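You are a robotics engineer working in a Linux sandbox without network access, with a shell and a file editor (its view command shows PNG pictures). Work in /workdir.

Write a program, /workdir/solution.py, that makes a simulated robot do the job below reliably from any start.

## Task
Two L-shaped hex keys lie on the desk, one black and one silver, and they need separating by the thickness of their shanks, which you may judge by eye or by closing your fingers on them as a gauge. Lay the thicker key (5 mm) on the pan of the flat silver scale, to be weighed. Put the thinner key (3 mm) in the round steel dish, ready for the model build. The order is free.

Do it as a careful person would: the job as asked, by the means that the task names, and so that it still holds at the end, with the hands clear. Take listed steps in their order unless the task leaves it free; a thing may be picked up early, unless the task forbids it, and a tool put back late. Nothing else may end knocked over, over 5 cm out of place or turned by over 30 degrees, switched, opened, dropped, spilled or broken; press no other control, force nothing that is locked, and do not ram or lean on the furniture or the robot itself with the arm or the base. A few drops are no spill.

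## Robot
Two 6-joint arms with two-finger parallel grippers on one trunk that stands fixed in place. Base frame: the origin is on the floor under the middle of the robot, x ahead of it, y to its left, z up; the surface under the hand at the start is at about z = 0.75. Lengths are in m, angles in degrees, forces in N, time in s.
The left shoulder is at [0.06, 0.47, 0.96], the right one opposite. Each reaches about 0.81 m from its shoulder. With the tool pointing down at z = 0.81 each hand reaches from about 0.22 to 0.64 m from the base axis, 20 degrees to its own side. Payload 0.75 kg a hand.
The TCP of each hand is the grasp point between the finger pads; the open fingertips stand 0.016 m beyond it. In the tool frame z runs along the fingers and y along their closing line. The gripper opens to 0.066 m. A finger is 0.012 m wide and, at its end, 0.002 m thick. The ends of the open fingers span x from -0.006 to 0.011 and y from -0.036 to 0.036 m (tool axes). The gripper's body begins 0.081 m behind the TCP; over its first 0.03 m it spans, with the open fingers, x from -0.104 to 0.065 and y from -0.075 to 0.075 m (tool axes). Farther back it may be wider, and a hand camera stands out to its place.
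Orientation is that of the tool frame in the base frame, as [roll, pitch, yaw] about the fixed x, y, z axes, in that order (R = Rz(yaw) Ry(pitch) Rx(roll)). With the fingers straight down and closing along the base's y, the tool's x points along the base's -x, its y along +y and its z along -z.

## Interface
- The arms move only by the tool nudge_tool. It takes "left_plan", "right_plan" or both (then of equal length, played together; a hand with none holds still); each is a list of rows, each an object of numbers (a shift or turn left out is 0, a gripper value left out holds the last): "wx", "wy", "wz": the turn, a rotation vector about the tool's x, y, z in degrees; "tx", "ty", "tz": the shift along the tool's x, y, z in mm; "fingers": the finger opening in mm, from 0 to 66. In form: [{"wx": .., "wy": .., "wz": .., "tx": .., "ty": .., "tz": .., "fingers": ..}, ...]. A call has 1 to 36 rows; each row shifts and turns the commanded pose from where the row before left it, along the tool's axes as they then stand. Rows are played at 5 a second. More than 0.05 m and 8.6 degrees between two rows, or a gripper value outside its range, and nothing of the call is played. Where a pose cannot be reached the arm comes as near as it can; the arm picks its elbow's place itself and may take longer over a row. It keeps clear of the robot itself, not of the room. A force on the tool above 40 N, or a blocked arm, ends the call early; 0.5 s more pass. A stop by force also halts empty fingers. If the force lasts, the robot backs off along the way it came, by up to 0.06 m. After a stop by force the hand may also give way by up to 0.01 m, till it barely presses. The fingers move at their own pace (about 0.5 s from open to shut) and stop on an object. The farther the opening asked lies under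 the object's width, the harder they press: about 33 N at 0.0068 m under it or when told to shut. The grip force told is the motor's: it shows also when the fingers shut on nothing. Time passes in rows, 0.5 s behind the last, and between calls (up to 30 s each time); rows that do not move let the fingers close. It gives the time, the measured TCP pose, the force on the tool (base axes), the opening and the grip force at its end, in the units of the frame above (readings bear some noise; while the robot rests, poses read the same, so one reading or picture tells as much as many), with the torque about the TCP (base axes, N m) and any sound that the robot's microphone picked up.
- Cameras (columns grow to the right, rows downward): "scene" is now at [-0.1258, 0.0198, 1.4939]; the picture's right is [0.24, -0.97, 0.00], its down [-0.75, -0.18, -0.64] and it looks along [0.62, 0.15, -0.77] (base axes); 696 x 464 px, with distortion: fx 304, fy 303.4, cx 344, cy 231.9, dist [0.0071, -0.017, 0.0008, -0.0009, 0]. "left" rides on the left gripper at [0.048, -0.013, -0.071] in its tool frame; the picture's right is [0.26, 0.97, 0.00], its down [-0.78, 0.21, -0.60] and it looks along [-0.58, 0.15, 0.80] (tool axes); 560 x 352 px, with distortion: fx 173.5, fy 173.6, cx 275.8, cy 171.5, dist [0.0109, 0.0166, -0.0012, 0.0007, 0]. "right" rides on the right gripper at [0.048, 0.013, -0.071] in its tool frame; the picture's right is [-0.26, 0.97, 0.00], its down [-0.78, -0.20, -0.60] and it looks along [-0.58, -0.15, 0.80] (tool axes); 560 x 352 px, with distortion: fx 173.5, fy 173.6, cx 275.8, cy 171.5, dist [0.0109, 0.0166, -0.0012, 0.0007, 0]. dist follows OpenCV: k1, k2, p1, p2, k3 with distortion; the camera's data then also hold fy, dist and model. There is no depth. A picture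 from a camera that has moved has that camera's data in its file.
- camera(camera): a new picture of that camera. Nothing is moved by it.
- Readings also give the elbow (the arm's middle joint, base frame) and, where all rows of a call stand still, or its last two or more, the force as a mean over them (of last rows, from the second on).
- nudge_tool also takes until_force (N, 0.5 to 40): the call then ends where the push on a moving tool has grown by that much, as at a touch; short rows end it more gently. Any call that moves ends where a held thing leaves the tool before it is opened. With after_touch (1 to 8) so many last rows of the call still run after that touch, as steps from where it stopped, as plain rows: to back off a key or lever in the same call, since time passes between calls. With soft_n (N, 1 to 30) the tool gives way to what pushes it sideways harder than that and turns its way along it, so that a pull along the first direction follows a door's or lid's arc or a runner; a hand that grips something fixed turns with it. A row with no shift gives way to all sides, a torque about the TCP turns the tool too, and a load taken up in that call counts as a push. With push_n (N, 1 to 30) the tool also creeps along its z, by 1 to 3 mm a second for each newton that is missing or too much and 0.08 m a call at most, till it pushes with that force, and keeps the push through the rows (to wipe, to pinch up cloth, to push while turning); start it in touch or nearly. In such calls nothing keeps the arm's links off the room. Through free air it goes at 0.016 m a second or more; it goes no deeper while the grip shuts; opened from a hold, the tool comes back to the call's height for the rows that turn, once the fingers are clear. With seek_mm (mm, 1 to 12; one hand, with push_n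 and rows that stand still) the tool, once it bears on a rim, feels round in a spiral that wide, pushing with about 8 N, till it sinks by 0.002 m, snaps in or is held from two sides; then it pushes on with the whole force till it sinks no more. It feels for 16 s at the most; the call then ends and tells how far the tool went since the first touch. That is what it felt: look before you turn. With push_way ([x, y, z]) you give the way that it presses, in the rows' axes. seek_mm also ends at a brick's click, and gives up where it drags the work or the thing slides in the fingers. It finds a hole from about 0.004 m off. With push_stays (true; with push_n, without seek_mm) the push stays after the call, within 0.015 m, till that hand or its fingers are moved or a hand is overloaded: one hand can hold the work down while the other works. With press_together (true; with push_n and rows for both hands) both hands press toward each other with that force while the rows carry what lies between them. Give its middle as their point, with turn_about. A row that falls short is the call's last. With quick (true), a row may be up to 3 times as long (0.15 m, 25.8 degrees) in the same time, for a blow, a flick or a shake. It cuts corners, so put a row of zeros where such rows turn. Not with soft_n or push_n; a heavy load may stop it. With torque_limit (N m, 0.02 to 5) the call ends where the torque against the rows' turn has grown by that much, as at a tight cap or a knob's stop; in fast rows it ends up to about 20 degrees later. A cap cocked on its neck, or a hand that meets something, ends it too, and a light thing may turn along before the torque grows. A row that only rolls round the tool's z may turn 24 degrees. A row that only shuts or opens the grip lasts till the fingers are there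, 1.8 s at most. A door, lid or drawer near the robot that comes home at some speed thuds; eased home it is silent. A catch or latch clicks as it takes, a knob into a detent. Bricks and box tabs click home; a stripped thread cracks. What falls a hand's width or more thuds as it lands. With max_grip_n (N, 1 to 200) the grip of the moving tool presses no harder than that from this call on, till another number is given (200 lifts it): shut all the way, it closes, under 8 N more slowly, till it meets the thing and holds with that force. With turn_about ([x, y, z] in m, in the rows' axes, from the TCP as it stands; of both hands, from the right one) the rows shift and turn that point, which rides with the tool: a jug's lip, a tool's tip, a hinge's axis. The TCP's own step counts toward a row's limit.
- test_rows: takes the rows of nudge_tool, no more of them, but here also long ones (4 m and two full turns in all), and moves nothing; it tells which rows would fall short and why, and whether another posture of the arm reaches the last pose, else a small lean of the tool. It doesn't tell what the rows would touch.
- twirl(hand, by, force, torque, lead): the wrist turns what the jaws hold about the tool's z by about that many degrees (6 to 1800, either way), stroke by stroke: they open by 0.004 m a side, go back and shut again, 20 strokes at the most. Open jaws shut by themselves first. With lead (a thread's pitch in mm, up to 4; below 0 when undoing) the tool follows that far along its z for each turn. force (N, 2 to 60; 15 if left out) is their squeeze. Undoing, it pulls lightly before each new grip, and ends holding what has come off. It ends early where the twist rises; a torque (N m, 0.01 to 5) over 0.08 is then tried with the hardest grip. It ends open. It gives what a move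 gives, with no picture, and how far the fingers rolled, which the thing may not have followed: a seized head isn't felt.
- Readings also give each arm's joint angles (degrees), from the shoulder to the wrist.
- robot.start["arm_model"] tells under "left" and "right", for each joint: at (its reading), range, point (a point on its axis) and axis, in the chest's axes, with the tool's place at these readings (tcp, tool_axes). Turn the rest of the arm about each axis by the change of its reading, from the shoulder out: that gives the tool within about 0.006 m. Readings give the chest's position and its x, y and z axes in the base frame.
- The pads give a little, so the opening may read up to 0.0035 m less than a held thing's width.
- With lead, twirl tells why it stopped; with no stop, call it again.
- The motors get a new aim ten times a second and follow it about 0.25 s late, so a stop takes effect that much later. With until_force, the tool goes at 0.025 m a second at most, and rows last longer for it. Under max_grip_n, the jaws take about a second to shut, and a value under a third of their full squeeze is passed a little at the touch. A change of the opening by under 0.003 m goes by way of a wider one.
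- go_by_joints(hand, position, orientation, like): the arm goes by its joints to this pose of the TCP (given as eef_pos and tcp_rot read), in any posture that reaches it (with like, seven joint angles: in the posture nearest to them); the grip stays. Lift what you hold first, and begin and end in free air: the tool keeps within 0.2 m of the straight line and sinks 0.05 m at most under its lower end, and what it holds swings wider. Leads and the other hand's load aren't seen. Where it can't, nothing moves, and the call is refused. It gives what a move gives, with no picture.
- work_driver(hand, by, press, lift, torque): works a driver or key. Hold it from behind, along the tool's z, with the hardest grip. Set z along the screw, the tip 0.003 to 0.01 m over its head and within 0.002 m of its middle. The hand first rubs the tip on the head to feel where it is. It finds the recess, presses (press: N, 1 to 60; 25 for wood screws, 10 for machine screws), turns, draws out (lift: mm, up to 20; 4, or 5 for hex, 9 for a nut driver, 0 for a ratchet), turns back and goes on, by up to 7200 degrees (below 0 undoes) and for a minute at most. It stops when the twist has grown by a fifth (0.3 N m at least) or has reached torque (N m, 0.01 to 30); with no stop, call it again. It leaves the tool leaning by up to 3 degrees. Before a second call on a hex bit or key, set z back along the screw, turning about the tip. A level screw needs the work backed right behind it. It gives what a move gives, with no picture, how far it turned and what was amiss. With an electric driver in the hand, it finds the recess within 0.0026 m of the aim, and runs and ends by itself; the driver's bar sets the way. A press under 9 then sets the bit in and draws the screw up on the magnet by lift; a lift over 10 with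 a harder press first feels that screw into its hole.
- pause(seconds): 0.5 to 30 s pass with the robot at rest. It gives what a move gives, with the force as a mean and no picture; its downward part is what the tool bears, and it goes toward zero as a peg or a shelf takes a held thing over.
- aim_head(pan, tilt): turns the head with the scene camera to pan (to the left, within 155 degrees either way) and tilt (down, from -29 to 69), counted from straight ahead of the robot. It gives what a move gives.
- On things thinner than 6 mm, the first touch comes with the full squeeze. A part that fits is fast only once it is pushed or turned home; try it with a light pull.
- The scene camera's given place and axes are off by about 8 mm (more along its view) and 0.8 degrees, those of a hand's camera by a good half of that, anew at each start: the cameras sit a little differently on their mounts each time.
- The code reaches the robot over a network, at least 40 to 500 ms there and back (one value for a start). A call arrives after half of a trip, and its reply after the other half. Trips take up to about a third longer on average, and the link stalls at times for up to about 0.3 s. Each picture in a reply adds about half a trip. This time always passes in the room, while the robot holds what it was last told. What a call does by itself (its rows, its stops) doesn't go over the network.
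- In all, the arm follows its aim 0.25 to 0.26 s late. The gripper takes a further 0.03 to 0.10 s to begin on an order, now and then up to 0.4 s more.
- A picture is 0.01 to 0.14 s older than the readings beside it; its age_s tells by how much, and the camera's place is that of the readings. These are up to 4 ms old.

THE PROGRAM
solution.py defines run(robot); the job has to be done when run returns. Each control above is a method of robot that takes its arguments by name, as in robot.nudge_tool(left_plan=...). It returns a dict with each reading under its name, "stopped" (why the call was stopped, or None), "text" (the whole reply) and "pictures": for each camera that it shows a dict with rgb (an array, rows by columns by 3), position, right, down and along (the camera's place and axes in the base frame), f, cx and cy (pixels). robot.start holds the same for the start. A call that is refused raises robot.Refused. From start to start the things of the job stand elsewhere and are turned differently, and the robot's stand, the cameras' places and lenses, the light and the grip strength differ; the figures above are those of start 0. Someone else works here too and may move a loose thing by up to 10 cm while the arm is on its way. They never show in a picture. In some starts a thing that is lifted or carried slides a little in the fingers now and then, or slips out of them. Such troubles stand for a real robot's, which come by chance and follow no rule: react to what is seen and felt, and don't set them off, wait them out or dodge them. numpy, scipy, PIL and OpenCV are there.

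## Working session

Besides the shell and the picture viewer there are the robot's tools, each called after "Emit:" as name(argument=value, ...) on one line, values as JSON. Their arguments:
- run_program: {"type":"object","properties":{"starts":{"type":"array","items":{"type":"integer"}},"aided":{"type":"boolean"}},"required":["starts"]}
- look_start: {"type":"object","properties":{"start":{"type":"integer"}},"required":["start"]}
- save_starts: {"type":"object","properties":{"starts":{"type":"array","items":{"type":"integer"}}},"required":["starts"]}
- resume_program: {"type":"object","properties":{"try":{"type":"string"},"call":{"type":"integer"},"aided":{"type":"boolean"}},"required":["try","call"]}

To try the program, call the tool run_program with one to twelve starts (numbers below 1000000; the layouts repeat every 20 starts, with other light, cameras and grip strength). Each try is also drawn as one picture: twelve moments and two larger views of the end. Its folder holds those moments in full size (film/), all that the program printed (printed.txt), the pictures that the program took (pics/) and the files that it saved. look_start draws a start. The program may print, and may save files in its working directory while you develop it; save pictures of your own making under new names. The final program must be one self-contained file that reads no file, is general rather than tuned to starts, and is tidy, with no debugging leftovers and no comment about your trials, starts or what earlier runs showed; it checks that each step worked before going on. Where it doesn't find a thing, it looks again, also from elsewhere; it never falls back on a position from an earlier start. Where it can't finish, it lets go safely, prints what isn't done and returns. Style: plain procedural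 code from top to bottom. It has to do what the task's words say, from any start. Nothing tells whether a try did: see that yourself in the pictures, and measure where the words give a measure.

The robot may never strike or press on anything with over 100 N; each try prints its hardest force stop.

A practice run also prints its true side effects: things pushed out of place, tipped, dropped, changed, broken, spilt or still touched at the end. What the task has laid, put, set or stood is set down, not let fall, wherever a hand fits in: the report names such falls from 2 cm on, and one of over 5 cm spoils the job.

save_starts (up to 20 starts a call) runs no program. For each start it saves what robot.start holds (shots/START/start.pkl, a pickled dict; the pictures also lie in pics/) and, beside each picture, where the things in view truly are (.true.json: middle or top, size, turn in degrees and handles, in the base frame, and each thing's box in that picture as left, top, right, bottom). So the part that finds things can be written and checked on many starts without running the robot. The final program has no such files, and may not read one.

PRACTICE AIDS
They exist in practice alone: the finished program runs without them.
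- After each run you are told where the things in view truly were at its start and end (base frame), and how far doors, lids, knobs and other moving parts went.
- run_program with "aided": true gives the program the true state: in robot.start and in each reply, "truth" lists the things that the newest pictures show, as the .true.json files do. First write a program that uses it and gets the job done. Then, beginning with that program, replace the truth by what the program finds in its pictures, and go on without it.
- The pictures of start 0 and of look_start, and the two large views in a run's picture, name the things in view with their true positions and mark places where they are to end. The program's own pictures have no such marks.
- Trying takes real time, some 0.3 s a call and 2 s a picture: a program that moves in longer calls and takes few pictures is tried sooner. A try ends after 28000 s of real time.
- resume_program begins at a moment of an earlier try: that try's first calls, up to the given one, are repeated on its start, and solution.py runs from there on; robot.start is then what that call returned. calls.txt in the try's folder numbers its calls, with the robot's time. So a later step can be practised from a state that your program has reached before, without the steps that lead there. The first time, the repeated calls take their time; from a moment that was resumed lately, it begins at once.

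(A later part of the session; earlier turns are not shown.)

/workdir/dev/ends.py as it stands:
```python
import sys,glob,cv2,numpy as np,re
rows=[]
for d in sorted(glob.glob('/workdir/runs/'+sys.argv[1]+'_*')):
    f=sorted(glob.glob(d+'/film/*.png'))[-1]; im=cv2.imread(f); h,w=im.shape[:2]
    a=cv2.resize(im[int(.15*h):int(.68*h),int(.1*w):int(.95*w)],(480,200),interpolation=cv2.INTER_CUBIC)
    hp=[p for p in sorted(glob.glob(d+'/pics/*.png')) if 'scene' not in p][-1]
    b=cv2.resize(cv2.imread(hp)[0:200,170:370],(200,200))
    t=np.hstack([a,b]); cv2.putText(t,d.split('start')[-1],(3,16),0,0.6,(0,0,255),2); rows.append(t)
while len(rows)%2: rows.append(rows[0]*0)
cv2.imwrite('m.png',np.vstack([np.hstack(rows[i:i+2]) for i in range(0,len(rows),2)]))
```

Emit:
run_program(starts=[3010,3011,3012,3013,3014,3015,3016,3017,3018,3019])

```text
start 3010: the program ran to its end; ended at 171 s after 106 calls; force stops 0; side effects: none; picture: runs/042_start3010/film.png
truly, at the start (base frame, m): 5 mm black hex key middle [0.326, -0.023, 0.752], turned -90.0 degrees; parts scale pan top [0.479, -0.239, 0.768], turned -135.0 degrees; 3 mm silver hex key middle [0.257, -0.279, 0.751], turned -51.0 degrees; steel parts dish middle [0.262, -0.432, 0.76], turned -179.0 degrees; parts scale tare button middle [0.367, -0.204, 0.769], slid to -0.0 (shut 0.0, open 0.002); parts scale middle [0.467, -0.226, 0.759], turned -135.0 degrees; steel washer middle [0.288, -0.429, 0.755], turned -139.0 degrees; steel washer middle [0.284, -0.45, 0.755], turned -180.0 degrees; gearbox cover middle [0.429, -0.544, 0.761], turned 131.0 degrees; drive shaft middle [0.204, -0.614, 0.753], turned -139.0 degrees; drive shaft middle [0.219, -0.629, 0.753], turned -129.0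 degrees; model rear wing middle [0.276, -0.7, 0.781], turned -51.0 degrees; small screwdriver middle [0.707, -0.121, 0.758], turned -38.0 degrees; right suspension arm middle [0.644, -0.476, 0.779], turned to -0.0 degrees (shut 0.0, open 22.0)
truly, at the end (base frame, m): 5 mm black hex key middle [0.482, -0.24, 0.77], turned -103.0 degrees; parts scale pan top [0.479, -0.239, 0.768], turned -135.0 degrees; 3 mm silver hex key middle [0.261, -0.425, 0.755], turned -43.0 degrees; steel parts dish middle [0.263, -0.432, 0.76], turned -180.0 degrees; steel washer middle [0.289, -0.429, 0.755], turned -140.0 degrees; steel washer middle [0.285, -0.45, 0.755], turned -180.0 degrees; gearbox cover middle [0.429, -0.544, 0.761], turned 131.0 degrees; drive shaft middle [0.204, -0.614, 0.753], turned -139.0 degrees; parts scale tare button middle [0.367, -0.204, 0.769], slid to -0.0 (shut 0.0, open 0.002); drive shaft middle [0.219, -0.629, 0.753], turned -129.0 degrees; model rear wing middle [0.276, -0.7, 0.781], turned -51.0 degrees; parts scale middle [0.466, -0.226, 0.759], turned -135.0 degrees; right suspension arm middle [0.644, -0.476, 0.779], turned to -0.0 degrees (shut 0.0, open 22.0); model car chassis middle [0.546, -0.646, 0.766], turned 136.0 degrees; nine volt battery middle [0.17, -0.776, 0.778], turned -135.0 degrees; crown gear middle [0.68, -0.517, 0.782], turned to -0.0 degrees (shut 0.0, open 360.0)
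truly, parts that move: parts scale tare button slides from 0 (shut) to 2 (open) mm: -0 at the start, -0 to -0 on the way, -0 at the end; right suspension arm turns from 0 (shut) to 22 (open) degrees: -0 at the start, -0 to -0 on the way, -0 at the end; crown gear turns from 0 (shut) to 360 (open) degrees: -0 at the start, -0 to -0 on the way, -0 at the end; shock absorber rod slides from 0 (shut) to 11 (open) mm: -0 at the start, -0 to -0 on the way, -0 at the end; left suspension arm turns from 0 (shut) to 22 (open) degrees: -0 at the start, -0 to -0 on the way, -0 at the end; tester switch slides from 0 (shut) to 10 (open) mm: 0 at the start, 0 to 0 on the way, 0 at the end; tester knob turns from 0 (shut) to 135 (open) degrees: 45 at the start, 45 to 45 on the way, 45 at the end
The fingers could not be lined up with the thick key; looking again.
Holding the thin key; the fingers read 1.8 mm.
Holding the thick key; the fingers read 4.7 mm.
Done: the thick key to the scale.
Done: the thin key to the dish.

start 3011: the program ran to its end; ended at 141 s after 107 calls; force stops 0; side effects: none; picture: runs/042_start3011/film.png
truly, at the start (base frame, m): 5 mm black hex key middle [0.305, 0.142, 0.752], turned -44.0 degrees; parts scale pan top [0.558, 0.12, 0.768], turned -90.0 degrees; 3 mm silver hex key middle [0.415, -0.186, 0.751], turned 141.0 degrees; steel parts dish middle [0.545, -0.18, 0.76], turned 49.0 degrees; parts scale tare button middle [0.454, 0.065, 0.769], slid to -0.0 (shut 0.0, open 0.002); steel washer middle [0.517, -0.185, 0.755], turned 49.0 degrees; steel washer middle [0.53, -0.202, 0.755], turned 89.0 degrees; parts scale middle [0.54, 0.12, 0.759], turned -90.0 degrees; hub carrier middle [0.568, -0.414, 0.766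], turned -70.0 degrees; drive shaft middle [0.628, -0.34, 0.753], turned -94.0 degrees; drive shaft middle [0.65, -0.34, 0.753], turned -84.0 degrees; hub carrier middle [0.567, -0.461, 0.766], turned -120.0 degrees; model shock absorber middle [0.567, -0.515, 0.757], turned -90.0 degrees; model rear wing middle [0.74, -0.35, 0.781], turned -6.0 degrees; model shock absorber middle [0.567, -0.55, 0.757], turned -90.0 degrees; tester knob middle [0.67, -0.495, 0.782], turned to 45.0 degrees (shut 0.0, open 135.0)
truly, at the end (base frame, m): 5 mm black hex key middle [0.567, 0.115, 0.77], turned -104.0 degrees; parts scale pan top [0.558, 0.12, 0.768], turned -90.0 degrees; 3 mm silver hex key middle [0.544, -0.175, 0.755], turned -125.0 degrees; steel parts dish middle [0.543, -0.176, 0.76], turned 49.0 degrees; hub carrier middle [0.568, -0.414, 0.766], turned -70.0 degrees; hub carrier middle [0.567, -0.461, 0.766], turned -120.0 degrees; model shock absorber middle [0.567, -0.515, 0.757], turned -90.0 degrees; model shock absorber middle [0.567, -0.55, 0.757], turned -90.0 degrees; small screwdriver middle [0.635, 0.364, 0.758], turned 7.0 degrees; shock absorber rod middle [0.592, -0.55, 0.757], slid to -0.0 (shut 0.0, open 0.011); drive shaft middle [0.628, -0.34, 0.753], turned -94.0 degrees; instruction sheet middle [0.385, 0.75, 0.75], its own corners [[0.273, 0.813, 0.75], [0.288, 0.665, 0.75], [0.497, 0.687, 0.75], [0.482, 0.835, 0.75]], 100% lying open; tester knob middle [0.67, -0.495, 0.782], turned to 45.0 degrees (shut 0.0, open 135.0); drive shaft middle [0.65, -0.34, 0.753], turned -84.0 degrees; art brush middle [0.65, 0.508, 0.755], turned -1.0 degrees
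truly, parts that move: parts scale tare button slides from 0 (shut) to 2 (open) mm: -0 at the start, -0 to -0 on the way, -0 at the end; tester knob turns from 0 (shut) to 135 (open) degrees: 45 at the start, 45 to 45 on the way, 45 at the end; shock absorber rod slides from 0 (shut) to 11 (open) mm: -0 at the start, -0 to -0 on the way, -0 at the end; right suspension arm turns from 0 (shut) to 22 (open) degrees: -0 at the start, -0 to -0 on the way, -0 at the end; crown gear turns from 0 (shut) to 360 (open) degrees: -0 at the start, -0 to -0 on the way, -0 at the end; tester switch slides from 0 (shut) to 10 (open) mm: 0 at the start, 0 to 0 on the way, 0 at the end
Holding the thick key; the fingers read 4.6 mm.
Holding the thin key; the fingers read 2.1 mm.
Done: the thick key to the scale.
Done: the thin key to the dish.

start 3012: the program ran to its end; ended at 126 s after 105 calls; force stops 0; side effects: none; picture: runs/042_start3012/film.png
truly, at the start (base frame, m): 5 mm black hex key middle [0.351, 0.061, 0.752], turned -172.0 degrees; parts scale pan top [0.558, 0.12, 0.768], turned -90.0 degrees; 3 mm silver hex key middle [0.417, -0.22, 0.751], turned -114.0 degrees; steel parts dish middle [0.523, -0.139, 0.76], turned 117.0 degrees; parts scale tare button middle [0.454, 0.065, 0.769], slid to -0.0 (shut 0.0, open 0.002); parts scale middle [0.54, 0.12, 0.759], turned -90.0 degrees; wheel nut middle [0.565, -0.415, 0.78], turned -70.0 degrees; drive shaft middle [0.628, -0.34, 0.753], turned -94.0 degrees; hub carrier middle [0.568, -0.414, 0.766], turned -70.0 degrees; drive shaft middle [0.65, -0.34, 0.753], turned -84.0 degrees; hub carrier middle [0.567, -0.462, 0.766], turned -120.0 degrees; gearbox cover middle [0.738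, -0.132, 0.761], turned 176.0 degrees
truly, at the end (base frame, m): 5 mm black hex key middle [0.565, 0.116, 0.77], turned -141.0 degrees; parts scale pan top [0.558, 0.12, 0.768], turned -90.0 degrees; 3 mm silver hex key middle [0.525, -0.141, 0.755], turned -116.0 degrees; steel parts dish middle [0.522, -0.139, 0.76], turned 117.0 degrees; hub carrier middle [0.568, -0.414, 0.766], turned -70.0 degrees; hub carrier middle [0.567, -0.462, 0.766], turned -120.0 degrees; model shock absorber middle [0.567, -0.515, 0.757], turned -90.0 degrees; model shock absorber middle [0.566, -0.55, 0.757], turned -90.0 degrees; small screwdriver middle [0.636, 0.364, 0.758], turned 7.0 degrees; drive shaft middle [0.628, -0.34, 0.753], turned -94.0 degrees; instruction sheet middle [0.385, 0.75, 0.75], its own corners [[0.273, 0.813, 0.75], [0.288, 0.665, 0.75], [0.497, 0.687, 0.75], [0.482, 0.834, 0.75]], 100% lying open; drive shaft middle [0.65, -0.34, 0.753], turned -84.0 degrees; tester knob middle [0.67, -0.495, 0.782], turned to 45.0 degrees (shut 0.0, open 135.0); art brush middle [0.65, 0.508, 0.755], turned -1.0 degrees
truly, parts that move: parts scale tare button slides from 0 (shut) to 2 (open) mm: -0 at the start, -0 to -0 on the way, -0 at the end; tester knob turns from 0 (shut) to 135 (open) degrees: 45 at the start, 45 to 45 on the way, 45 at the end; right suspension arm turns from 0 (shut) to 22 (open) degrees: -0 at the start, -0 to -0 on the way, -0 at the end; crown gear turns from 0 (shut) to 360 (open) degrees: -0 at the start, -0 to -0 on the way, -0 at the end; shock absorber rod slides from 0 (shut) to 11 (open) mm: -0 at the start, -0 to -0 on the way, -0 at the end
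Holding the thick key; the fingers read 4.7 mm.
Holding the thin key; the fingers read 2.1 mm.
Done: the thick key to the scale.
Done: the thin key to the dish.

start 3013: the program ran to its end; ended at 133 s after 100 calls; force stops 0; side effects: none; picture: runs/042_start3013/film.png
truly, at the start (base frame, m): 5 mm black hex key middle [0.353, 0.201, 0.752], turned 6.0 degrees; parts scale pan top [0.558, 0.17, 0.768], turned -90.0 degrees; 3 mm silver hex key middle [0.425, -0.139, 0.751], turned -115.0 degrees; steel parts dish middle [0.601, -0.157, 0.76], turned 171.0 degrees; parts scale tare button middle [0.454, 0.115, 0.769], slid to -0.0 (shut 0.0, open 0.002); parts scale middle [0.54, 0.17, 0.759], turned -90.0 degrees; hub carrier middle [0.568, -0.364, 0.766], turned -70.0 degrees; drive shaft middle [0.628, -0.29, 0.753], turned -94.0 degrees
truly, at the end (base frame, m): 5 mm black hex key middle [0.561, 0.172, 0.77], turned -79.0 degrees; parts scale pan top [0.558, 0.17, 0.768], turned -90.0 degrees; 3 mm silver hex key middle [0.601, -0.157, 0.755], turned -66.0 degrees; steel parts dish middle [0.599, -0.158, 0.76], turned 171.0 degrees; hub carrier middle [0.567, -0.411, 0.766], turned -120.0 degrees; hub carrier middle [0.568, -0.364, 0.766], turned -70.0 degrees; model shock absorber middle [0.567, -0.465, 0.757], turned -90.0 degrees; model shock absorber middle [0.567, -0.5, 0.757], turned -90.0 degrees; small screwdriver middle [0.635, 0.414, 0.758], turned 7.0 degrees; parts scale tare button middle [0.454, 0.115, 0.769], slid to -0.0 (shut 0.0, open 0.002); parts scale middle [0.54, 0.17, 0.759], turned -90.0 degrees; tester knob middle [0.67, -0.445, 0.782], turned to 45.0 degrees (shut 0.0, open 135.0); drive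 shaft middle [0.628, -0.29, 0.753], turned -94.0 degrees; narrow model wheel middle [0.575, -0.685, 0.771], turned -40.0 degrees; drive shaft middle [0.65, -0.29, 0.753], turned -84.0 degrees; servo tester middle [0.681, -0.445, 0.763], turned -90.0 degrees
truly, parts that move: parts scale tare button slides from 0 (shut) to 2 (open) mm: -0 at the start, -0 to -0 on the way, -0 at the end; shock absorber rod slides from 0 (shut) to 11 (open) mm: -0 at the start, -0 to -0 on the way, -0 at the end; tester knob turns from 0 (shut) to 135 (open) degrees: 45 at the start, 45 to 45 on the way, 45 at the end; right suspension arm turns from 0 (shut) to 22 (open) degrees: -0 at the start, -0 to -0 on the way, -0 at the end; crown gear turns from 0 (shut) to 360 (open) degrees: -0 at the start, -0 to -0 on the way, -0 at the end; tester switch slides from 0 (shut) to 10 (open) mm: 0 at the start, 0 to 0 on the way, 0 at the end
Holding the thick key; the fingers read 4.6 mm.
Holding the thin key; the fingers read 1.9 mm.
Done: the thick key to the scale.
Done: the thin key to the dish.

start 3014: the program ran to its end; ended at 136 s after 104 calls; force stops 0; side effects: none; picture: runs/042_start3014/film.png
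truly, at the start (base frame, m): 5 mm black hex key middle [0.285, 0.171, 0.752], turned -57.0 degrees; parts scale pan top [0.508, 0.12, 0.768], turned -90.0 degrees; 3 mm silver hex key middle [0.342, -0.058, 0.751], turned 54.0 degrees; steel parts dish middle [0.497, -0.066, 0.76], turned -77.0 degrees; steel washer middle [0.488, -0.041, 0.755], turned -37.0 degrees; parts scale tare button middle [0.404, 0.065, 0.769], slid to -0.0 (shut 0.0, open 0.002); steel washer middle [0.51, -0.041, 0.755], turned -77.0 degrees; parts scale middle [0.49, 0.12, 0.759], turned -90.0 degrees; drive shaft middle [0.578, -0.34, 0.753], turned -94.0 degrees; small screwdriver middle [0.586, 0.364, 0.758], turned 7.0 degrees; hub carrier middle [0.518, -0.414, 0.766], turned -70.0 degrees; drive shaft middle [0.6, -0.34, 0.753], turned -84.0 degrees; gearbox cover middle [0.688, -0.132, 0.761], turned 176.0 degrees; hub carrier middle [0.517, -0.462, 0.766], turned -120.0 degrees; model rear wing middle [0.69, -0.35, 0.781], turned -6.0 degrees; thread lock tube middle [0.679, 0.288, 0.756], turned 39.0 degrees
truly, at the end (base frame, m): 5 mm black hex key middle [0.506, 0.125, 0.77], turned -72.0 degrees; parts scale pan top [0.508, 0.12, 0.768], turned -90.0 degrees; 3 mm silver hex key middle [0.498, -0.066, 0.755], turned -10.0 degrees; steel parts dish middle [0.497, -0.068, 0.76], turned -77.0 degrees; hub carrier middle [0.518, -0.414, 0.766], turned -70.0 degrees; hub carrier middle [0.517, -0.462, 0.766], turned -120.0 degrees; model shock absorber middle [0.517, -0.515, 0.757], turned -90.0 degrees; small screwdriver middle [0.586, 0.364, 0.758], turned 7.0 degrees; model shock absorber middle [0.516, -0.55, 0.757], turned -90.0 degrees; drive shaft middle [0.578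, -0.34, 0.753], turned -94.0 degrees; tester knob middle [0.62, -0.495, 0.782], turned to 45.0 degrees (shut 0.0, open 135.0); drive shaft middle [0.6, -0.34, 0.753], turned -84.0 degrees; art brush middle [0.6, 0.508, 0.755], turned -1.0 degrees; instruction sheet middle [0.335, 0.75, 0.75], its own corners [[0.223, 0.813, 0.75], [0.238, 0.665, 0.75], [0.447, 0.687, 0.75], [0.432, 0.834, 0.75]], 100% lying open; art brush middle [0.615, 0.48, 0.755], turned 2.0 degrees; servo tester middle [0.631, -0.495, 0.763], turned -90.0 degrees
truly, parts that move: parts scale tare button slides from 0 (shut) to 2 (open) mm: -0 at the start, -0 to -0 on the way, -0 at the end; tester knob turns from 0 (shut) to 135 (open) degrees: 45 at the start, 45 to 45 on the way, 45 at the end; right suspension arm turns from 0 (shut) to 22 (open) degrees: -0 at the start, -0 to -0 on the way, -0 at the end; crown gear turns from 0 (shut) to 360 (open) degrees: -0 at the start, -0 to -0 on the way, -0 at the end
Holding the thick key; the fingers read 4.8 mm.
Holding the thin key; the fingers read 2.0 mm.
Done: the thick key to the scale.
Done: the thin key to the dish.

start 3015: the program ran to its end; ended at 213 s after 151 calls; force stops 0; side effects: none; picture: runs/042_start3015/film.png
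truly, at the start (base frame, m): 5 mm black hex key middle [0.272, 0.199, 0.752], turned 156.0 degrees; parts scale pan top [0.508, 0.12, 0.768], turned -90.0 degrees; 3 mm silver hex key middle [0.451, -0.082, 0.751], turned -60.0 degrees; steel parts dish middle [0.551, -0.129, 0.76], turned -111.0 degrees; parts scale tare button middle [0.404, 0.065, 0.769], slid to -0.0 (shut 0.0, open 0.002); parts scale middle [0.49, 0.12, 0.759], turned -90.0 degrees; small screwdriver middle [0.585, 0.364, 0.758], turned 7.0 degrees; steel washer middle [0.557, -0.104, 0.755], turned -71.0 degrees; thread lock tube middle [0.679, 0.288, 0.756], turned 39.0 degrees; steel washer middle [0.576, -0.115, 0.755], turned -111.0 degrees
truly, at the end (base frame, m): 5 mm black hex key middle [0.512, 0.112, 0.77], turned 176.0 degrees; parts scale pan top [0.508, 0.12, 0.768], turned -90.0 degrees; steel parts dish middle [0.549, -0.13, 0.76], turned -111.0 degrees; wheel nut middle [0.515, -0.415, 0.78], turned -70.0 degrees; wheel nut middle [0.515, -0.46, 0.78], turned -120.0 degrees; hub carrier middle [0.518, -0.414, 0.766], turned -70.0 degrees; hub carrier middle [0.517, -0.461, 0.766], turned -120.0 degrees; model shock absorber middle [0.517, -0.515, 0.757], turned -90.0 degrees; small screwdriver middle [0.585, 0.364, 0.758], turned 7.0 degrees; model shock absorber middle [0.517, -0.55, 0.757], turned -90.0 degrees; shock absorber rod middle [0.542, -0.515, 0.757], slid to -0.0 (shut 0.0, open 0.011); drive shaft middle [0.578, -0.34, 0.753], turned -94.0 degrees; tester knob middle [0.62, -0.495, 0.782], turned to 45.0 degrees (shut 0.0, open 135.0); drive shaft middle [0.6, -0.34, 0.753], turned -84.0 degrees; art brush middle [0.6, 0.508, 0.755], turned -1.0 degrees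; art brush middle [0.615, 0.48, 0.755], turned 2.0 degrees
truly, parts that move: parts scale tare button slides from 0 (shut) to 2 (open) mm: -0 at the start, -0 to -0 on the way, -0 at the end; tester knob turns from 0 (shut) to 135 (open) degrees: 45 at the start, 45 to 45 on the way, 45 at the end; right suspension arm turns from 0 (shut) to 22 (open) degrees: -0 at the start, -0 to -0 on the way, -0 at the end; shock absorber rod slides from 0 (shut) to 11 (open) mm: -0 at the start, -0 to -0 on the way, -0 at the end; tester switch slides from 0 (shut) to 10 (open) mm: 0 at the start, 0 to 0 on the way, 0 at the end
The fingers could not be lined up with the thick key; looking again.
Holding the thin key; the fingers read 2.0 mm.
Holding the thick key; the fingers read 4.8 mm.
The key slipped from the fingers.
Holding the thick key; the fingers read 3.4 mm.
Done: the thick key to the scale.
Done: the thin key to the dish.

start 3016: the program ran to its end; ended at 154 s after 99 calls; force stops 0; side effects: none; picture: runs/042_start3016/film.png
truly, at the start (base frame, m): 5 mm black hex key middle [0.347, 0.173, 0.752], turned -108.0 degrees; parts scale pan top [0.608, 0.12, 0.768], turned -90.0 degrees; 3 mm silver hex key middle [0.489, -0.143, 0.751], turned 34.0 degrees; steel parts dish middle [0.542, -0.242, 0.76], turned 58.0 degrees; parts scale tare button middle [0.504, 0.065, 0.769], slid to -0.0 (shut 0.0, open 0.002); parts scale middle [0.59, 0.12, 0.759], turned -90.0 degrees
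truly, at the end (base frame, m): 5 mm black hex key middle [0.616, 0.122, 0.77], turned -116.0 degrees; parts scale pan top [0.608, 0.12, 0.768], turned -90.0 degrees; 3 mm silver hex key middle [0.544, -0.243, 0.756], turned 32.0 degrees; steel parts dish middle [0.542, -0.242, 0.76], turned 58.0 degrees; hub carrier middle [0.618, -0.414, 0.766], turned -70.0 degrees; hub carrier middle [0.617, -0.462, 0.766], turned -120.0 degrees; model shock absorber middle [0.617, -0.515, 0.757], turned -90.0 degrees; model shock absorber middle [0.616, -0.55, 0.757], turned -90.0 degrees; small screwdriver middle [0.686, 0.364, 0.758], turned 7.0 degrees; instruction sheet middle [0.435, 0.75, 0.75], its own corners [[0.323, 0.813, 0.75], [0.338, 0.665, 0.75], [0.547, 0.687, 0.75], [0.532, 0.834, 0.75]], 100% lying open
truly, parts that move: parts scale tare button slides from 0 (shut) to 2 (open) mm: -0 at the start, -0 to -0 on the way, -0 at the end; right suspension arm turns from 0 (shut) to 22 (open) degrees: -0 at the start, -0 to -0 on the way, -0 at the end; crown gear turns from 0 (shut) to 360 (open) degrees: -0 at the start, -0 to -0 on the way, -0 at the end; left suspension arm turns from 0 (shut) to 22 (open) degrees: -0 at the start, -0 to -0 on the way, -0 at the end; tester knob turns from 0 (shut) to 135 (open) degrees: 45 at the start, 45 to 45 on the way, 45 at the end; tester switch slides from 0 (shut) to 10 (open) mm: 0 at the start, 0 to 0 on the way, 0 at the end; shock absorber rod slides from 0 (shut) to 11 (open) mm: -0 at the start, -0 to -0 on the way, -0 at the end
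Holding the thick key; the fingers read 4.6 mm.
Holding the thin key; the fingers read 1.9 mm.
Done: the thick key to the scale.
Done: the thin key to the dish.

start 3017: the program ran to its end; ended at 171 s after 100 calls; force stops 0; side effects: none; picture: runs/042_start3017/film.png
truly, at the start (base frame, m): 5 mm black hex key middle [0.327, 0.079, 0.752], turned -86.0 degrees; parts scale pan top [0.558, 0.12, 0.768], turned -90.0 degrees; 3 mm silver hex key middle [0.418, -0.201, 0.751], turned -108.0 degrees; steel parts dish middle [0.505, -0.129, 0.76], turned -74.0 degrees; parts scale tare button middle [0.454, 0.065, 0.769], slid to -0.0 (shut 0.0, open 0.002); parts scale middle [0.54, 0.12, 0.759], turned -90.0 degrees; small screwdriver middle [0.636, 0.364, 0.758], turned 7.0 degrees
truly, at the end (base frame, m): 5 mm black hex key middle [0.571, 0.115, 0.77], turned -116.0 degrees; parts scale pan top [0.558, 0.12, 0.768], turned -90.0 degrees; 3 mm silver hex key middle [0.509, -0.13, 0.757], turned -100.0 degrees; steel parts dish middle [0.505, -0.129, 0.76], turned -74.0 degrees; hub carrier middle [0.568, -0.414, 0.766], turned -70.0 degrees; hub carrier middle [0.567, -0.462, 0.766], turned -120.0 degrees; model shock absorber middle [0.567, -0.515, 0.757], turned -90.0 degrees; model shock absorber middle [0.566, -0.55, 0.757], turned -90.0 degrees; small screwdriver middle [0.636, 0.364, 0.758], turned 7.0 degrees; drive shaft middle [0.628, -0.34, 0.753], turned -94.0 degrees; instruction sheet middle [0.385, 0.75, 0.75], its own corners [[0.273, 0.813, 0.75], [0.288, 0.665, 0.75], [0.497, 0.687, 0.75], [0.482, 0.834, 0.75]], 100% lying open; tester knob middle [0.67, -0.495, 0.782], turned to 45.0 degrees (shut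 0.0, open 135.0); drive shaft middle [0.65, -0.34, 0.753], turned -84.0 degrees; art brush middle [0.65, 0.508, 0.755], turned -1.0 degrees
truly, parts that move: parts scale tare button slides from 0 (shut) to 2 (open) mm: -0 at the start, -0 to -0 on the way, -0 at the end; tester knob turns from 0 (shut) to 135 (open) degrees: 45 at the start, 45 to 45 on the way, 45 at the end; right suspension arm turns from 0 (shut) to 22 (open) degrees: -0 at the start, -0 to -0 on the way, -0 at the end; crown gear turns from 0 (shut) to 360 (open) degrees: -0 at the start, -0 to -0 on the way, -0 at the end; shock absorber rod slides from 0 (shut) to 11 (open) mm: -0 at the start, -0 to -0 on the way, -0 at the end
Holding the thick key; the fingers read 4.7 mm.
Holding the thin key; the fingers read 2.0 mm.
Done: the thick key to the scale.
Done: the thin key to the dish.

start 3018: the program ran to its end; ended at 151 s after 107 calls; force stops 0; side effects: none; picture: runs/042_start3018/film.png
truly, at the start (base frame, m): 5 mm black hex key middle [0.336, 0.211, 0.752], turned -136.0 degrees; parts scale pan top [0.558, 0.07, 0.768], turned -90.0 degrees; 3 mm silver hex key middle [0.464, -0.051, 0.751], turned -8.0 degrees; steel parts dish middle [0.542, -0.212, 0.76], turned -78.0 degrees; parts scale tare button middle [0.454, 0.015, 0.769], slid to -0.0 (shut 0.0, open 0.002); parts scale middle [0.54, 0.07, 0.759], turned -90.0 degrees; small screwdriver middle [0.635, 0.314, 0.758], turned 7.0 degrees
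truly, at the end (base frame, m): 5 mm black hex key middle [0.567, 0.064, 0.77], turned -141.0 degrees; parts scale pan top [0.558, 0.07, 0.768], turned -90.0 degrees; steel parts dish middle [0.543, -0.213, 0.76], turned -77.0 degrees; hub carrier middle [0.568, -0.464, 0.766], turned -70.0 degrees; hub carrier middle [0.567, -0.511, 0.766], turned -120.0 degrees; instruction sheet middle [0.385, 0.7, 0.75], its own corners [[0.273, 0.763, 0.75], [0.288, 0.615, 0.75], [0.497, 0.637, 0.75], [0.482, 0.785, 0.75]], 100% lying open; model shock absorber middle [0.567, -0.565, 0.757], turned -90.0 degrees; model shock absorber middle [0.567, -0.6, 0.757], turned -90.0 degrees; small screwdriver middle [0.635, 0.314, 0.758], turned 7.0 degrees; drive shaft middle [0.628, -0.39, 0.753], turned -94.0 degrees; drive shaft middle [0.65, -0.39, 0.753], turned -84.0 degrees; art brush middle [0.65, 0.458, 0.755], turned -1.0 degrees; tester knob middle [0.67, -0.545, 0.782], turned to 45.0 degrees (shut 0.0, open 135.0); art brush middle [0.665, 0.43, 0.755], turned 2.0 degrees
truly, parts that move: parts scale tare button slides from 0 (shut) to 2 (open) mm: -0 at the start, -0 to -0 on the way, -0 at the end; tester knob turns from 0 (shut) to 135 (open) degrees: 45 at the start, 45 to 45 on the way, 45 at the end; right suspension arm turns from 0 (shut) to 22 (open) degrees: -0 at the start, -0 to -0 on the way, -0 at the end; crown gear turns from 0 (shut) to 360 (open) degrees: -0 at the start, -0 to -0 on the way, -0 at the end; left suspension arm turns from 0 (shut) to 22 (open) degrees: -0 at the start, -0 to -0 on the way, -0 at the end; shock absorber rod slides from 0 (shut) to 11 (open) mm: -0 at the start, -0 to -0 on the way, -0 at the end; tester switch slides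 from 0 (shut) to 10 (open) mm: 0 at the start, 0 to 0 on the way, 0 at the end; pinion shaft turns from 0 (shut) to 360 (open) degrees: -0 at the start, -0 to -0 on the way, -0 at the end
Holding the thick key; the fingers read 4.8 mm.
Holding the thin key; the fingers read 1.9 mm.
Done: the thick key to the scale.
Done: the thin key to the dish.

start 3019: the program ran to its end; ended at 204 s after 151 calls; force stops 0; side effects: none; picture: runs/042_start3019/film.png
truly, at the start (base frame, m): 5 mm black hex key middle [0.265, 0.04, 0.752], turned -65.0 degrees; parts scale pan top [0.508, 0.12, 0.768], turned -90.0 degrees; 3 mm silver hex key middle [0.432, -0.169, 0.751], turned 83.0 degrees; steel parts dish middle [0.525, -0.153, 0.76], turned -54.0 degrees; parts scale tare button middle [0.404, 0.065, 0.769], slid to -0.0 (shut 0.0, open 0.002); parts scale middle [0.49, 0.12, 0.759], turned -90.0 degrees; drive shaft middle [0.578, -0.34, 0.753], turned -94.0 degrees; hub carrier middle [0.518, -0.414, 0.766], turned -70.0 degrees; drive shaft middle [0.6, -0.34, 0.753], turned -84.0 degrees; hub carrier middle [0.517, -0.462, 0.766], turned -120.0 degrees; small screwdriver middle [0.586, 0.364, 0.758], turned 7.0 degrees; gearbox cover middle [0.688, -0.132, 0.761], turned 176.0 degrees; model rear wing middle [0.69, -0.35, 0.781], turned -6.0 degrees
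truly, at the end (base frame, m): 5 mm black hex key middle [0.513, 0.112, 0.77], turned -117.0 degrees; parts scale pan top [0.508, 0.12, 0.768], turned -90.0 degrees; 3 mm silver hex key middle [0.529, -0.158, 0.755], turned 45.0 degrees; steel parts dish middle [0.526, -0.153, 0.76], turned -54.0 degrees; hub carrier middle [0.518, -0.414, 0.766], turned -70.0 degrees; hub carrier middle [0.517, -0.462, 0.766], turned -120.0 degrees; model shock absorber middle [0.517, -0.515, 0.757], turned -90.0 degrees; model shock absorber middle [0.516, -0.55, 0.757], turned -90.0 degrees; small screwdriver middle [0.586, 0.364, 0.758], turned 7.0 degrees; drive shaft middle [0.578, -0.34, 0.753], turned -94.0 degrees; tester knob middle [0.62, -0.495, 0.782], turned to 45.0 degrees (shut 0.0, open 135.0); drive shaft middle [0.6, -0.34, 0.753], turned -84.0 degrees; art brush middle [0.6, 0.508, 0.755], turned -1.0 degrees; art brush middle [0.615, 0.48, 0.755], turned 2.0 degrees; instruction sheet middle [0.335, 0.75, 0.75], its own corners [[0.223, 0.813, 0.75], [0.238, 0.665, 0.75], [0.447, 0.687, 0.75], [0.432, 0.834, 0.75]], 100% lying open; servo tester middle [0.631, -0.495, 0.763], turned -90.0 degrees
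truly, parts that move: parts scale tare button slides from 0 (shut) to 2 (open) mm: -0 at the start, -0 to -0 on the way, -0 at the end; tester knob turns from 0 (shut) to 135 (open) degrees: 45 at the start, 45 to 45 on the way, 45 at the end; right suspension arm turns from 0 (shut) to 22 (open) degrees: -0 at the start, -0 to -0 on the way, -0 at the end; crown gear turns from 0 (shut) to 360 (open) degrees: -0 at the start, -0 to -0 on the way, -0 at the end; pinion shaft turns from 0 (shut) to 360 (open) degrees: -0 at the start, -0 to -0 on the way, -0 at the end; shock absorber rod slides from 0 (shut) to 11 (open) mm: -0 at the start, -0 to -0 on the way, -0 at the end; tester switch slides from 0 (shut) to 10 (open) mm: 0 at the start, 0 to 0 on the way, 0 at the end
Holding the thick key; the fingers read 4.6 mm.
Holding the thin key; the fingers read 1.9 mm.
The key slipped from the fingers.
Holding the thin key; the fingers read 1.9 mm.
Done: the thick key to the scale.
Done: the thin key to the dish.
```

```bash
cd /workdir/dev && python3 ends.py 041 && cp m.png ends41.png && python3 ends.py 042 && cp m.png ends42.png
```

```text
(no output)
```

View /workdir/dev/ends41.png

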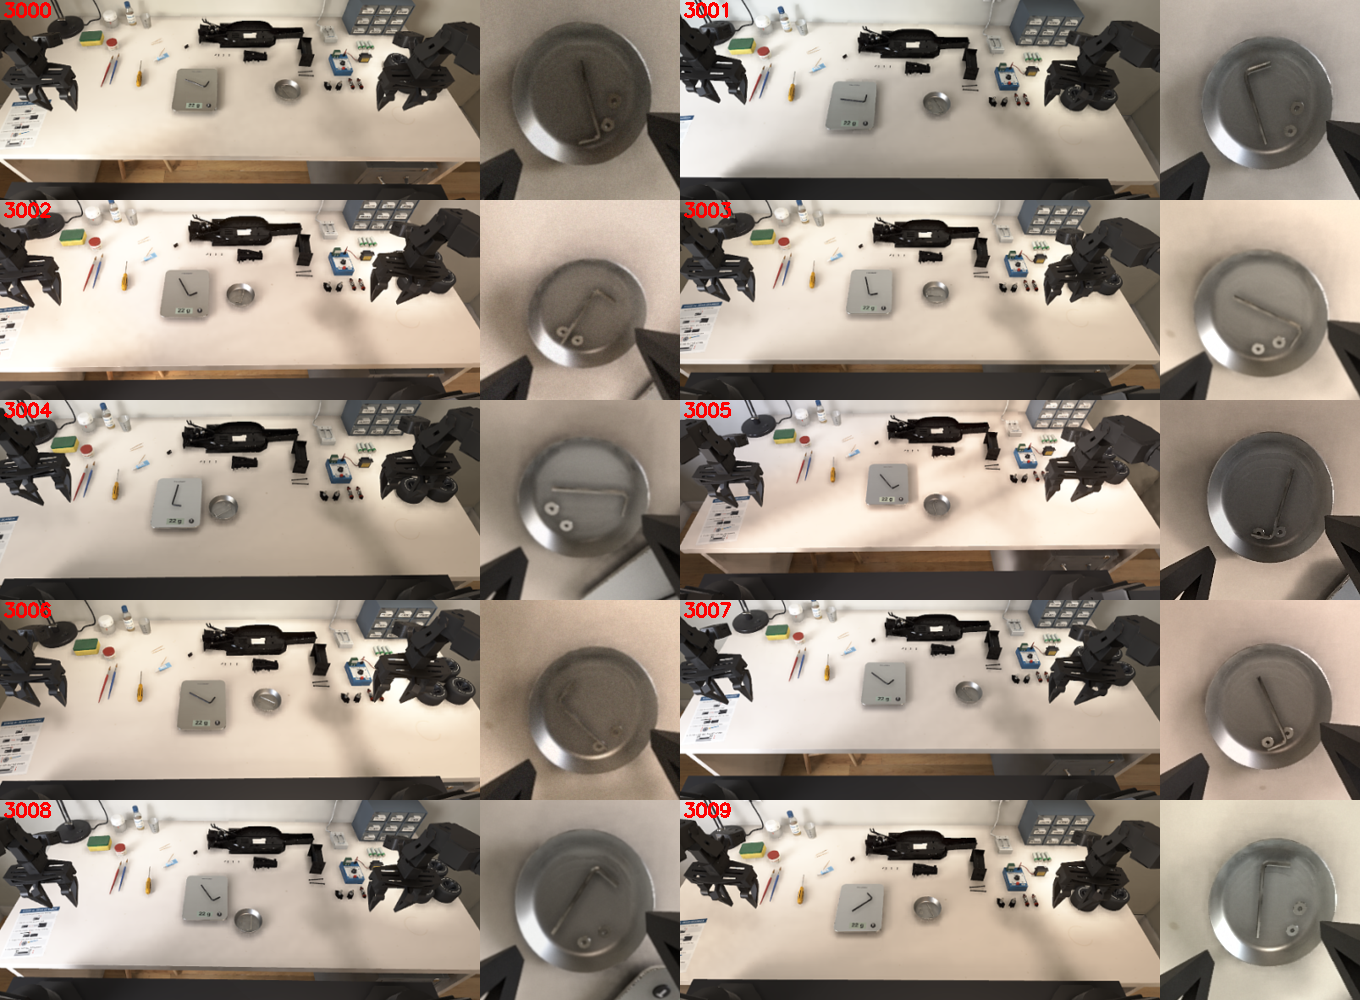

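View /workdir/dev/ends42.png

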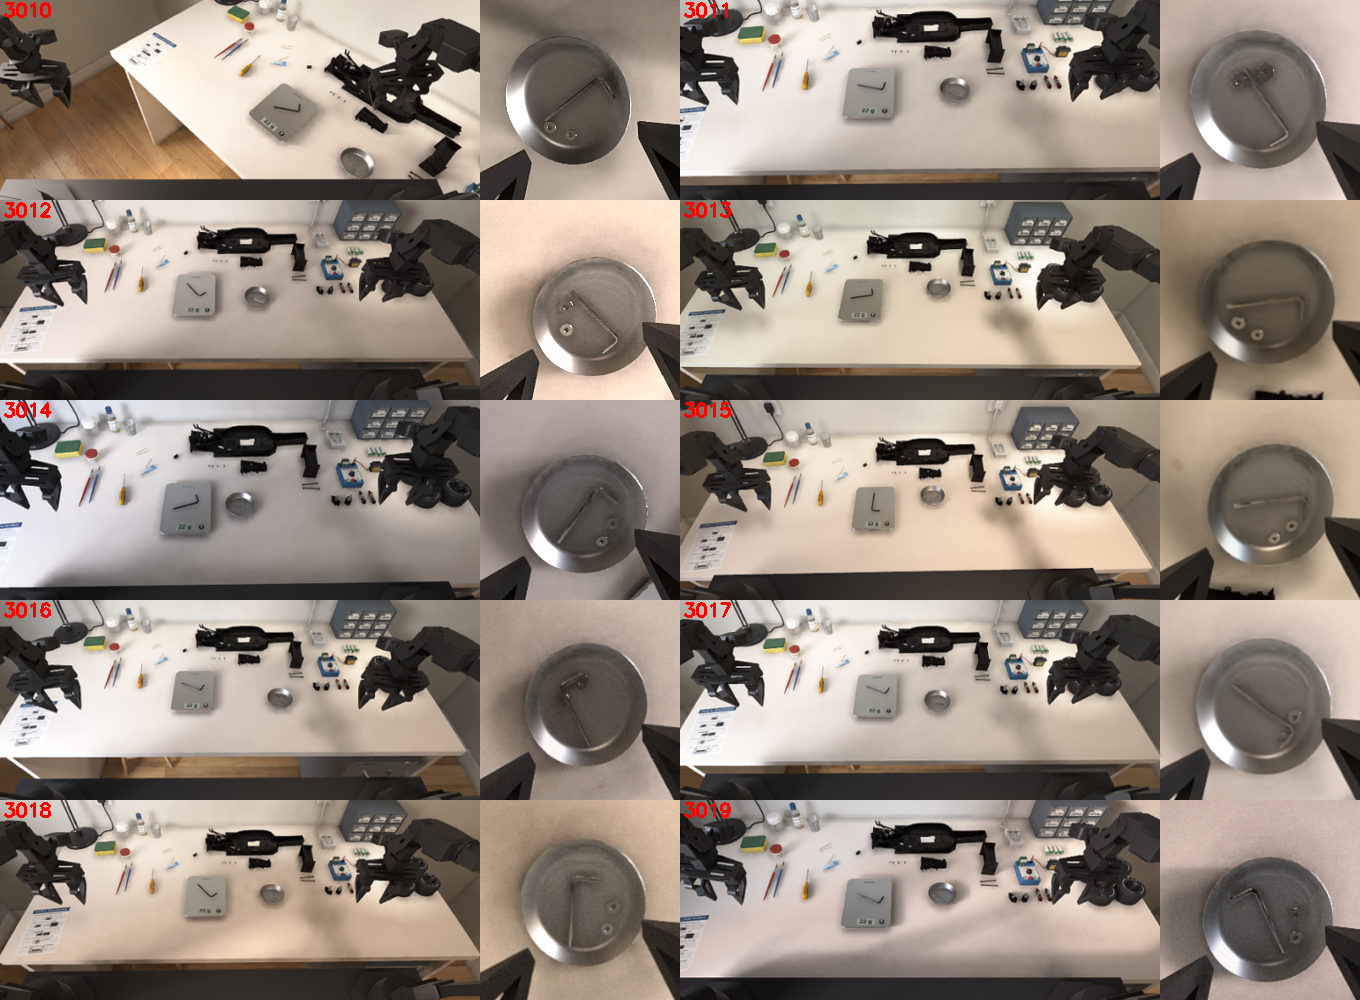

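```bash
cd /workdir/dev && cat > lineup.py <<'E'
import glob,cv2,numpy as np,sys
rows=[]
for d in ['041_start3009','042_start3010','042_start3015']:
    ps=sorted(glob.glob(f'../runs/{d}/pics/*.png'))
    print(d,[p.split('/')[-1] for p in ps[:10]])
    sc=[p for p in ps if 'scene' in p and not p.split('/')[-1].startswith('000')]
    ims=[cv2.resize(cv2.imread(p)[130:380,170:600],(645,375),interpolation=cv2.INTER_CUBIC) for p in sc[:2]]
    t=np.hstack(ims); cv2.putText(t,d,(3,16),0,0.6,(0,0,255),2); rows.append(t)
cv2.imwrite('m.png',np.vstack(rows))
E
python3 lineup.py
```

```text
041_start3009 ['000_left.png', '000_right.png', '000_scene.png', '005_scene.png', '007_left.png', '010_left.png', '015_scene.png', '017_right.png', '020_right.png', '022_right.png']
042_start3010 ['000_left.png', '000_right.png', '000_scene.png', '005_scene.png', '008_right.png', '010_right.png', '016_scene.png', '018_right.png', '021_right.png', '023_right.png']
042_start3015 ['000_left.png', '000_right.png', '000_scene.png', '005_scene.png', '007_left.png', '010_left.png', '013_left.png', '018_scene.png', '020_right.png', '023_right.png']
```

View /workdir/dev/m.png

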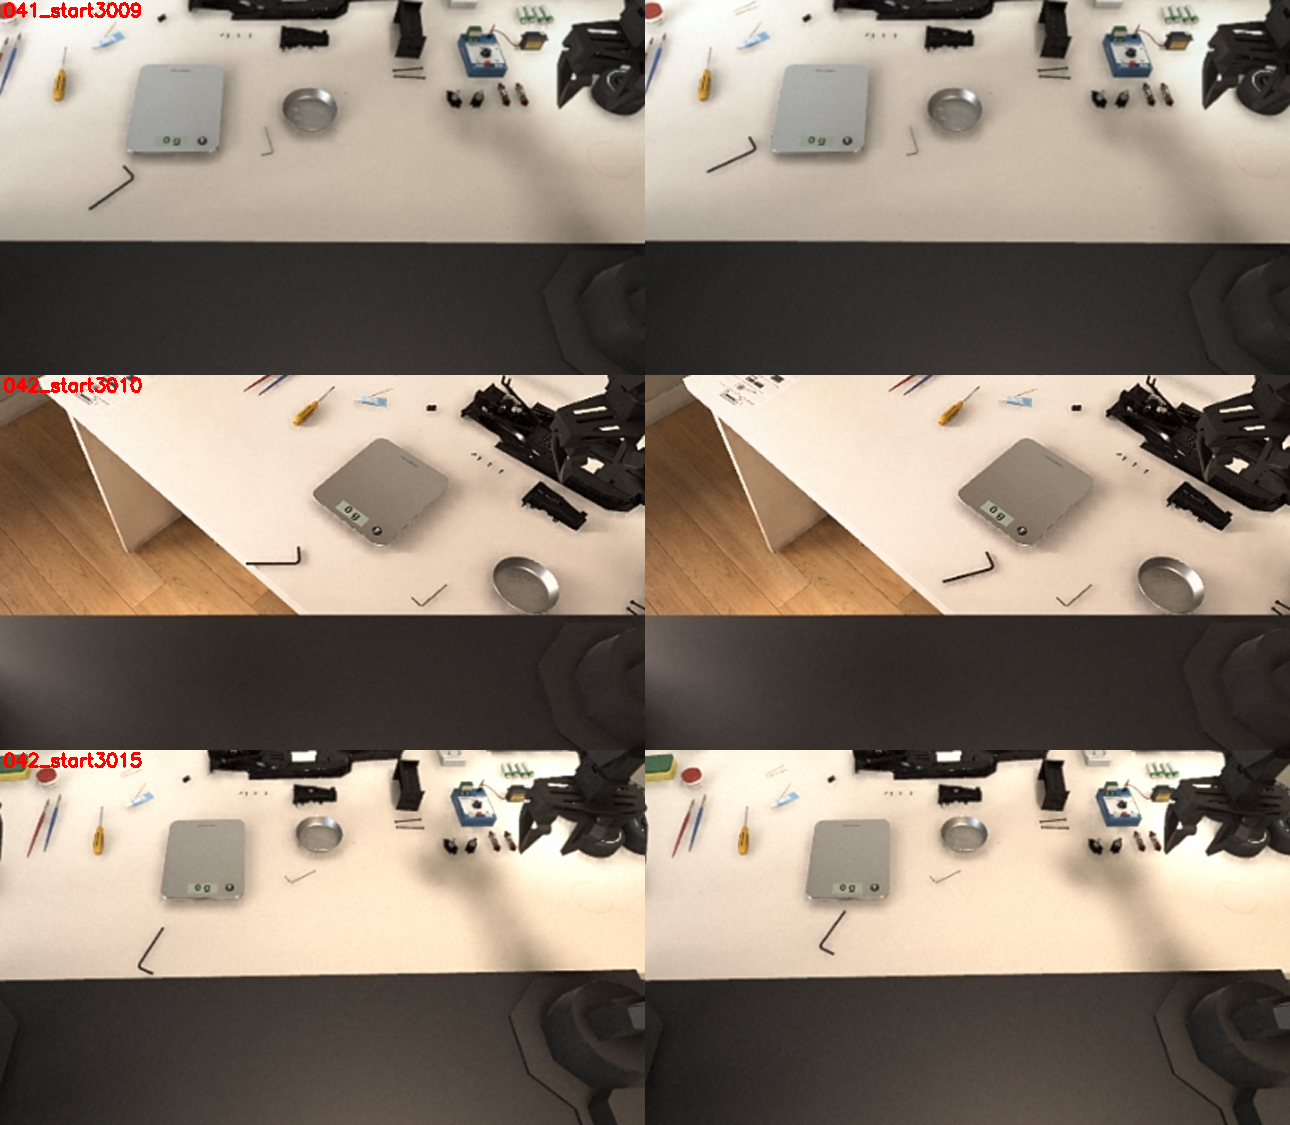

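```bash
cd /workdir && md5sum solution.py dev/final_v2.py && grep -c -E "pickle|HARNESS|truth" solution.py; grep -l "slipped" runs/04[12]_*/printed.txt
```

```text
71c18b8172da17c34f4827886aac1f8d  solution.py
71c18b8172da17c34f4827886aac1f8d  dev/final_v2.py
0
runs/041_start3003/printed.txt
runs/041_start3008/printed.txt
runs/042_start3015/printed.txt
runs/042_start3019/printed.txt
```

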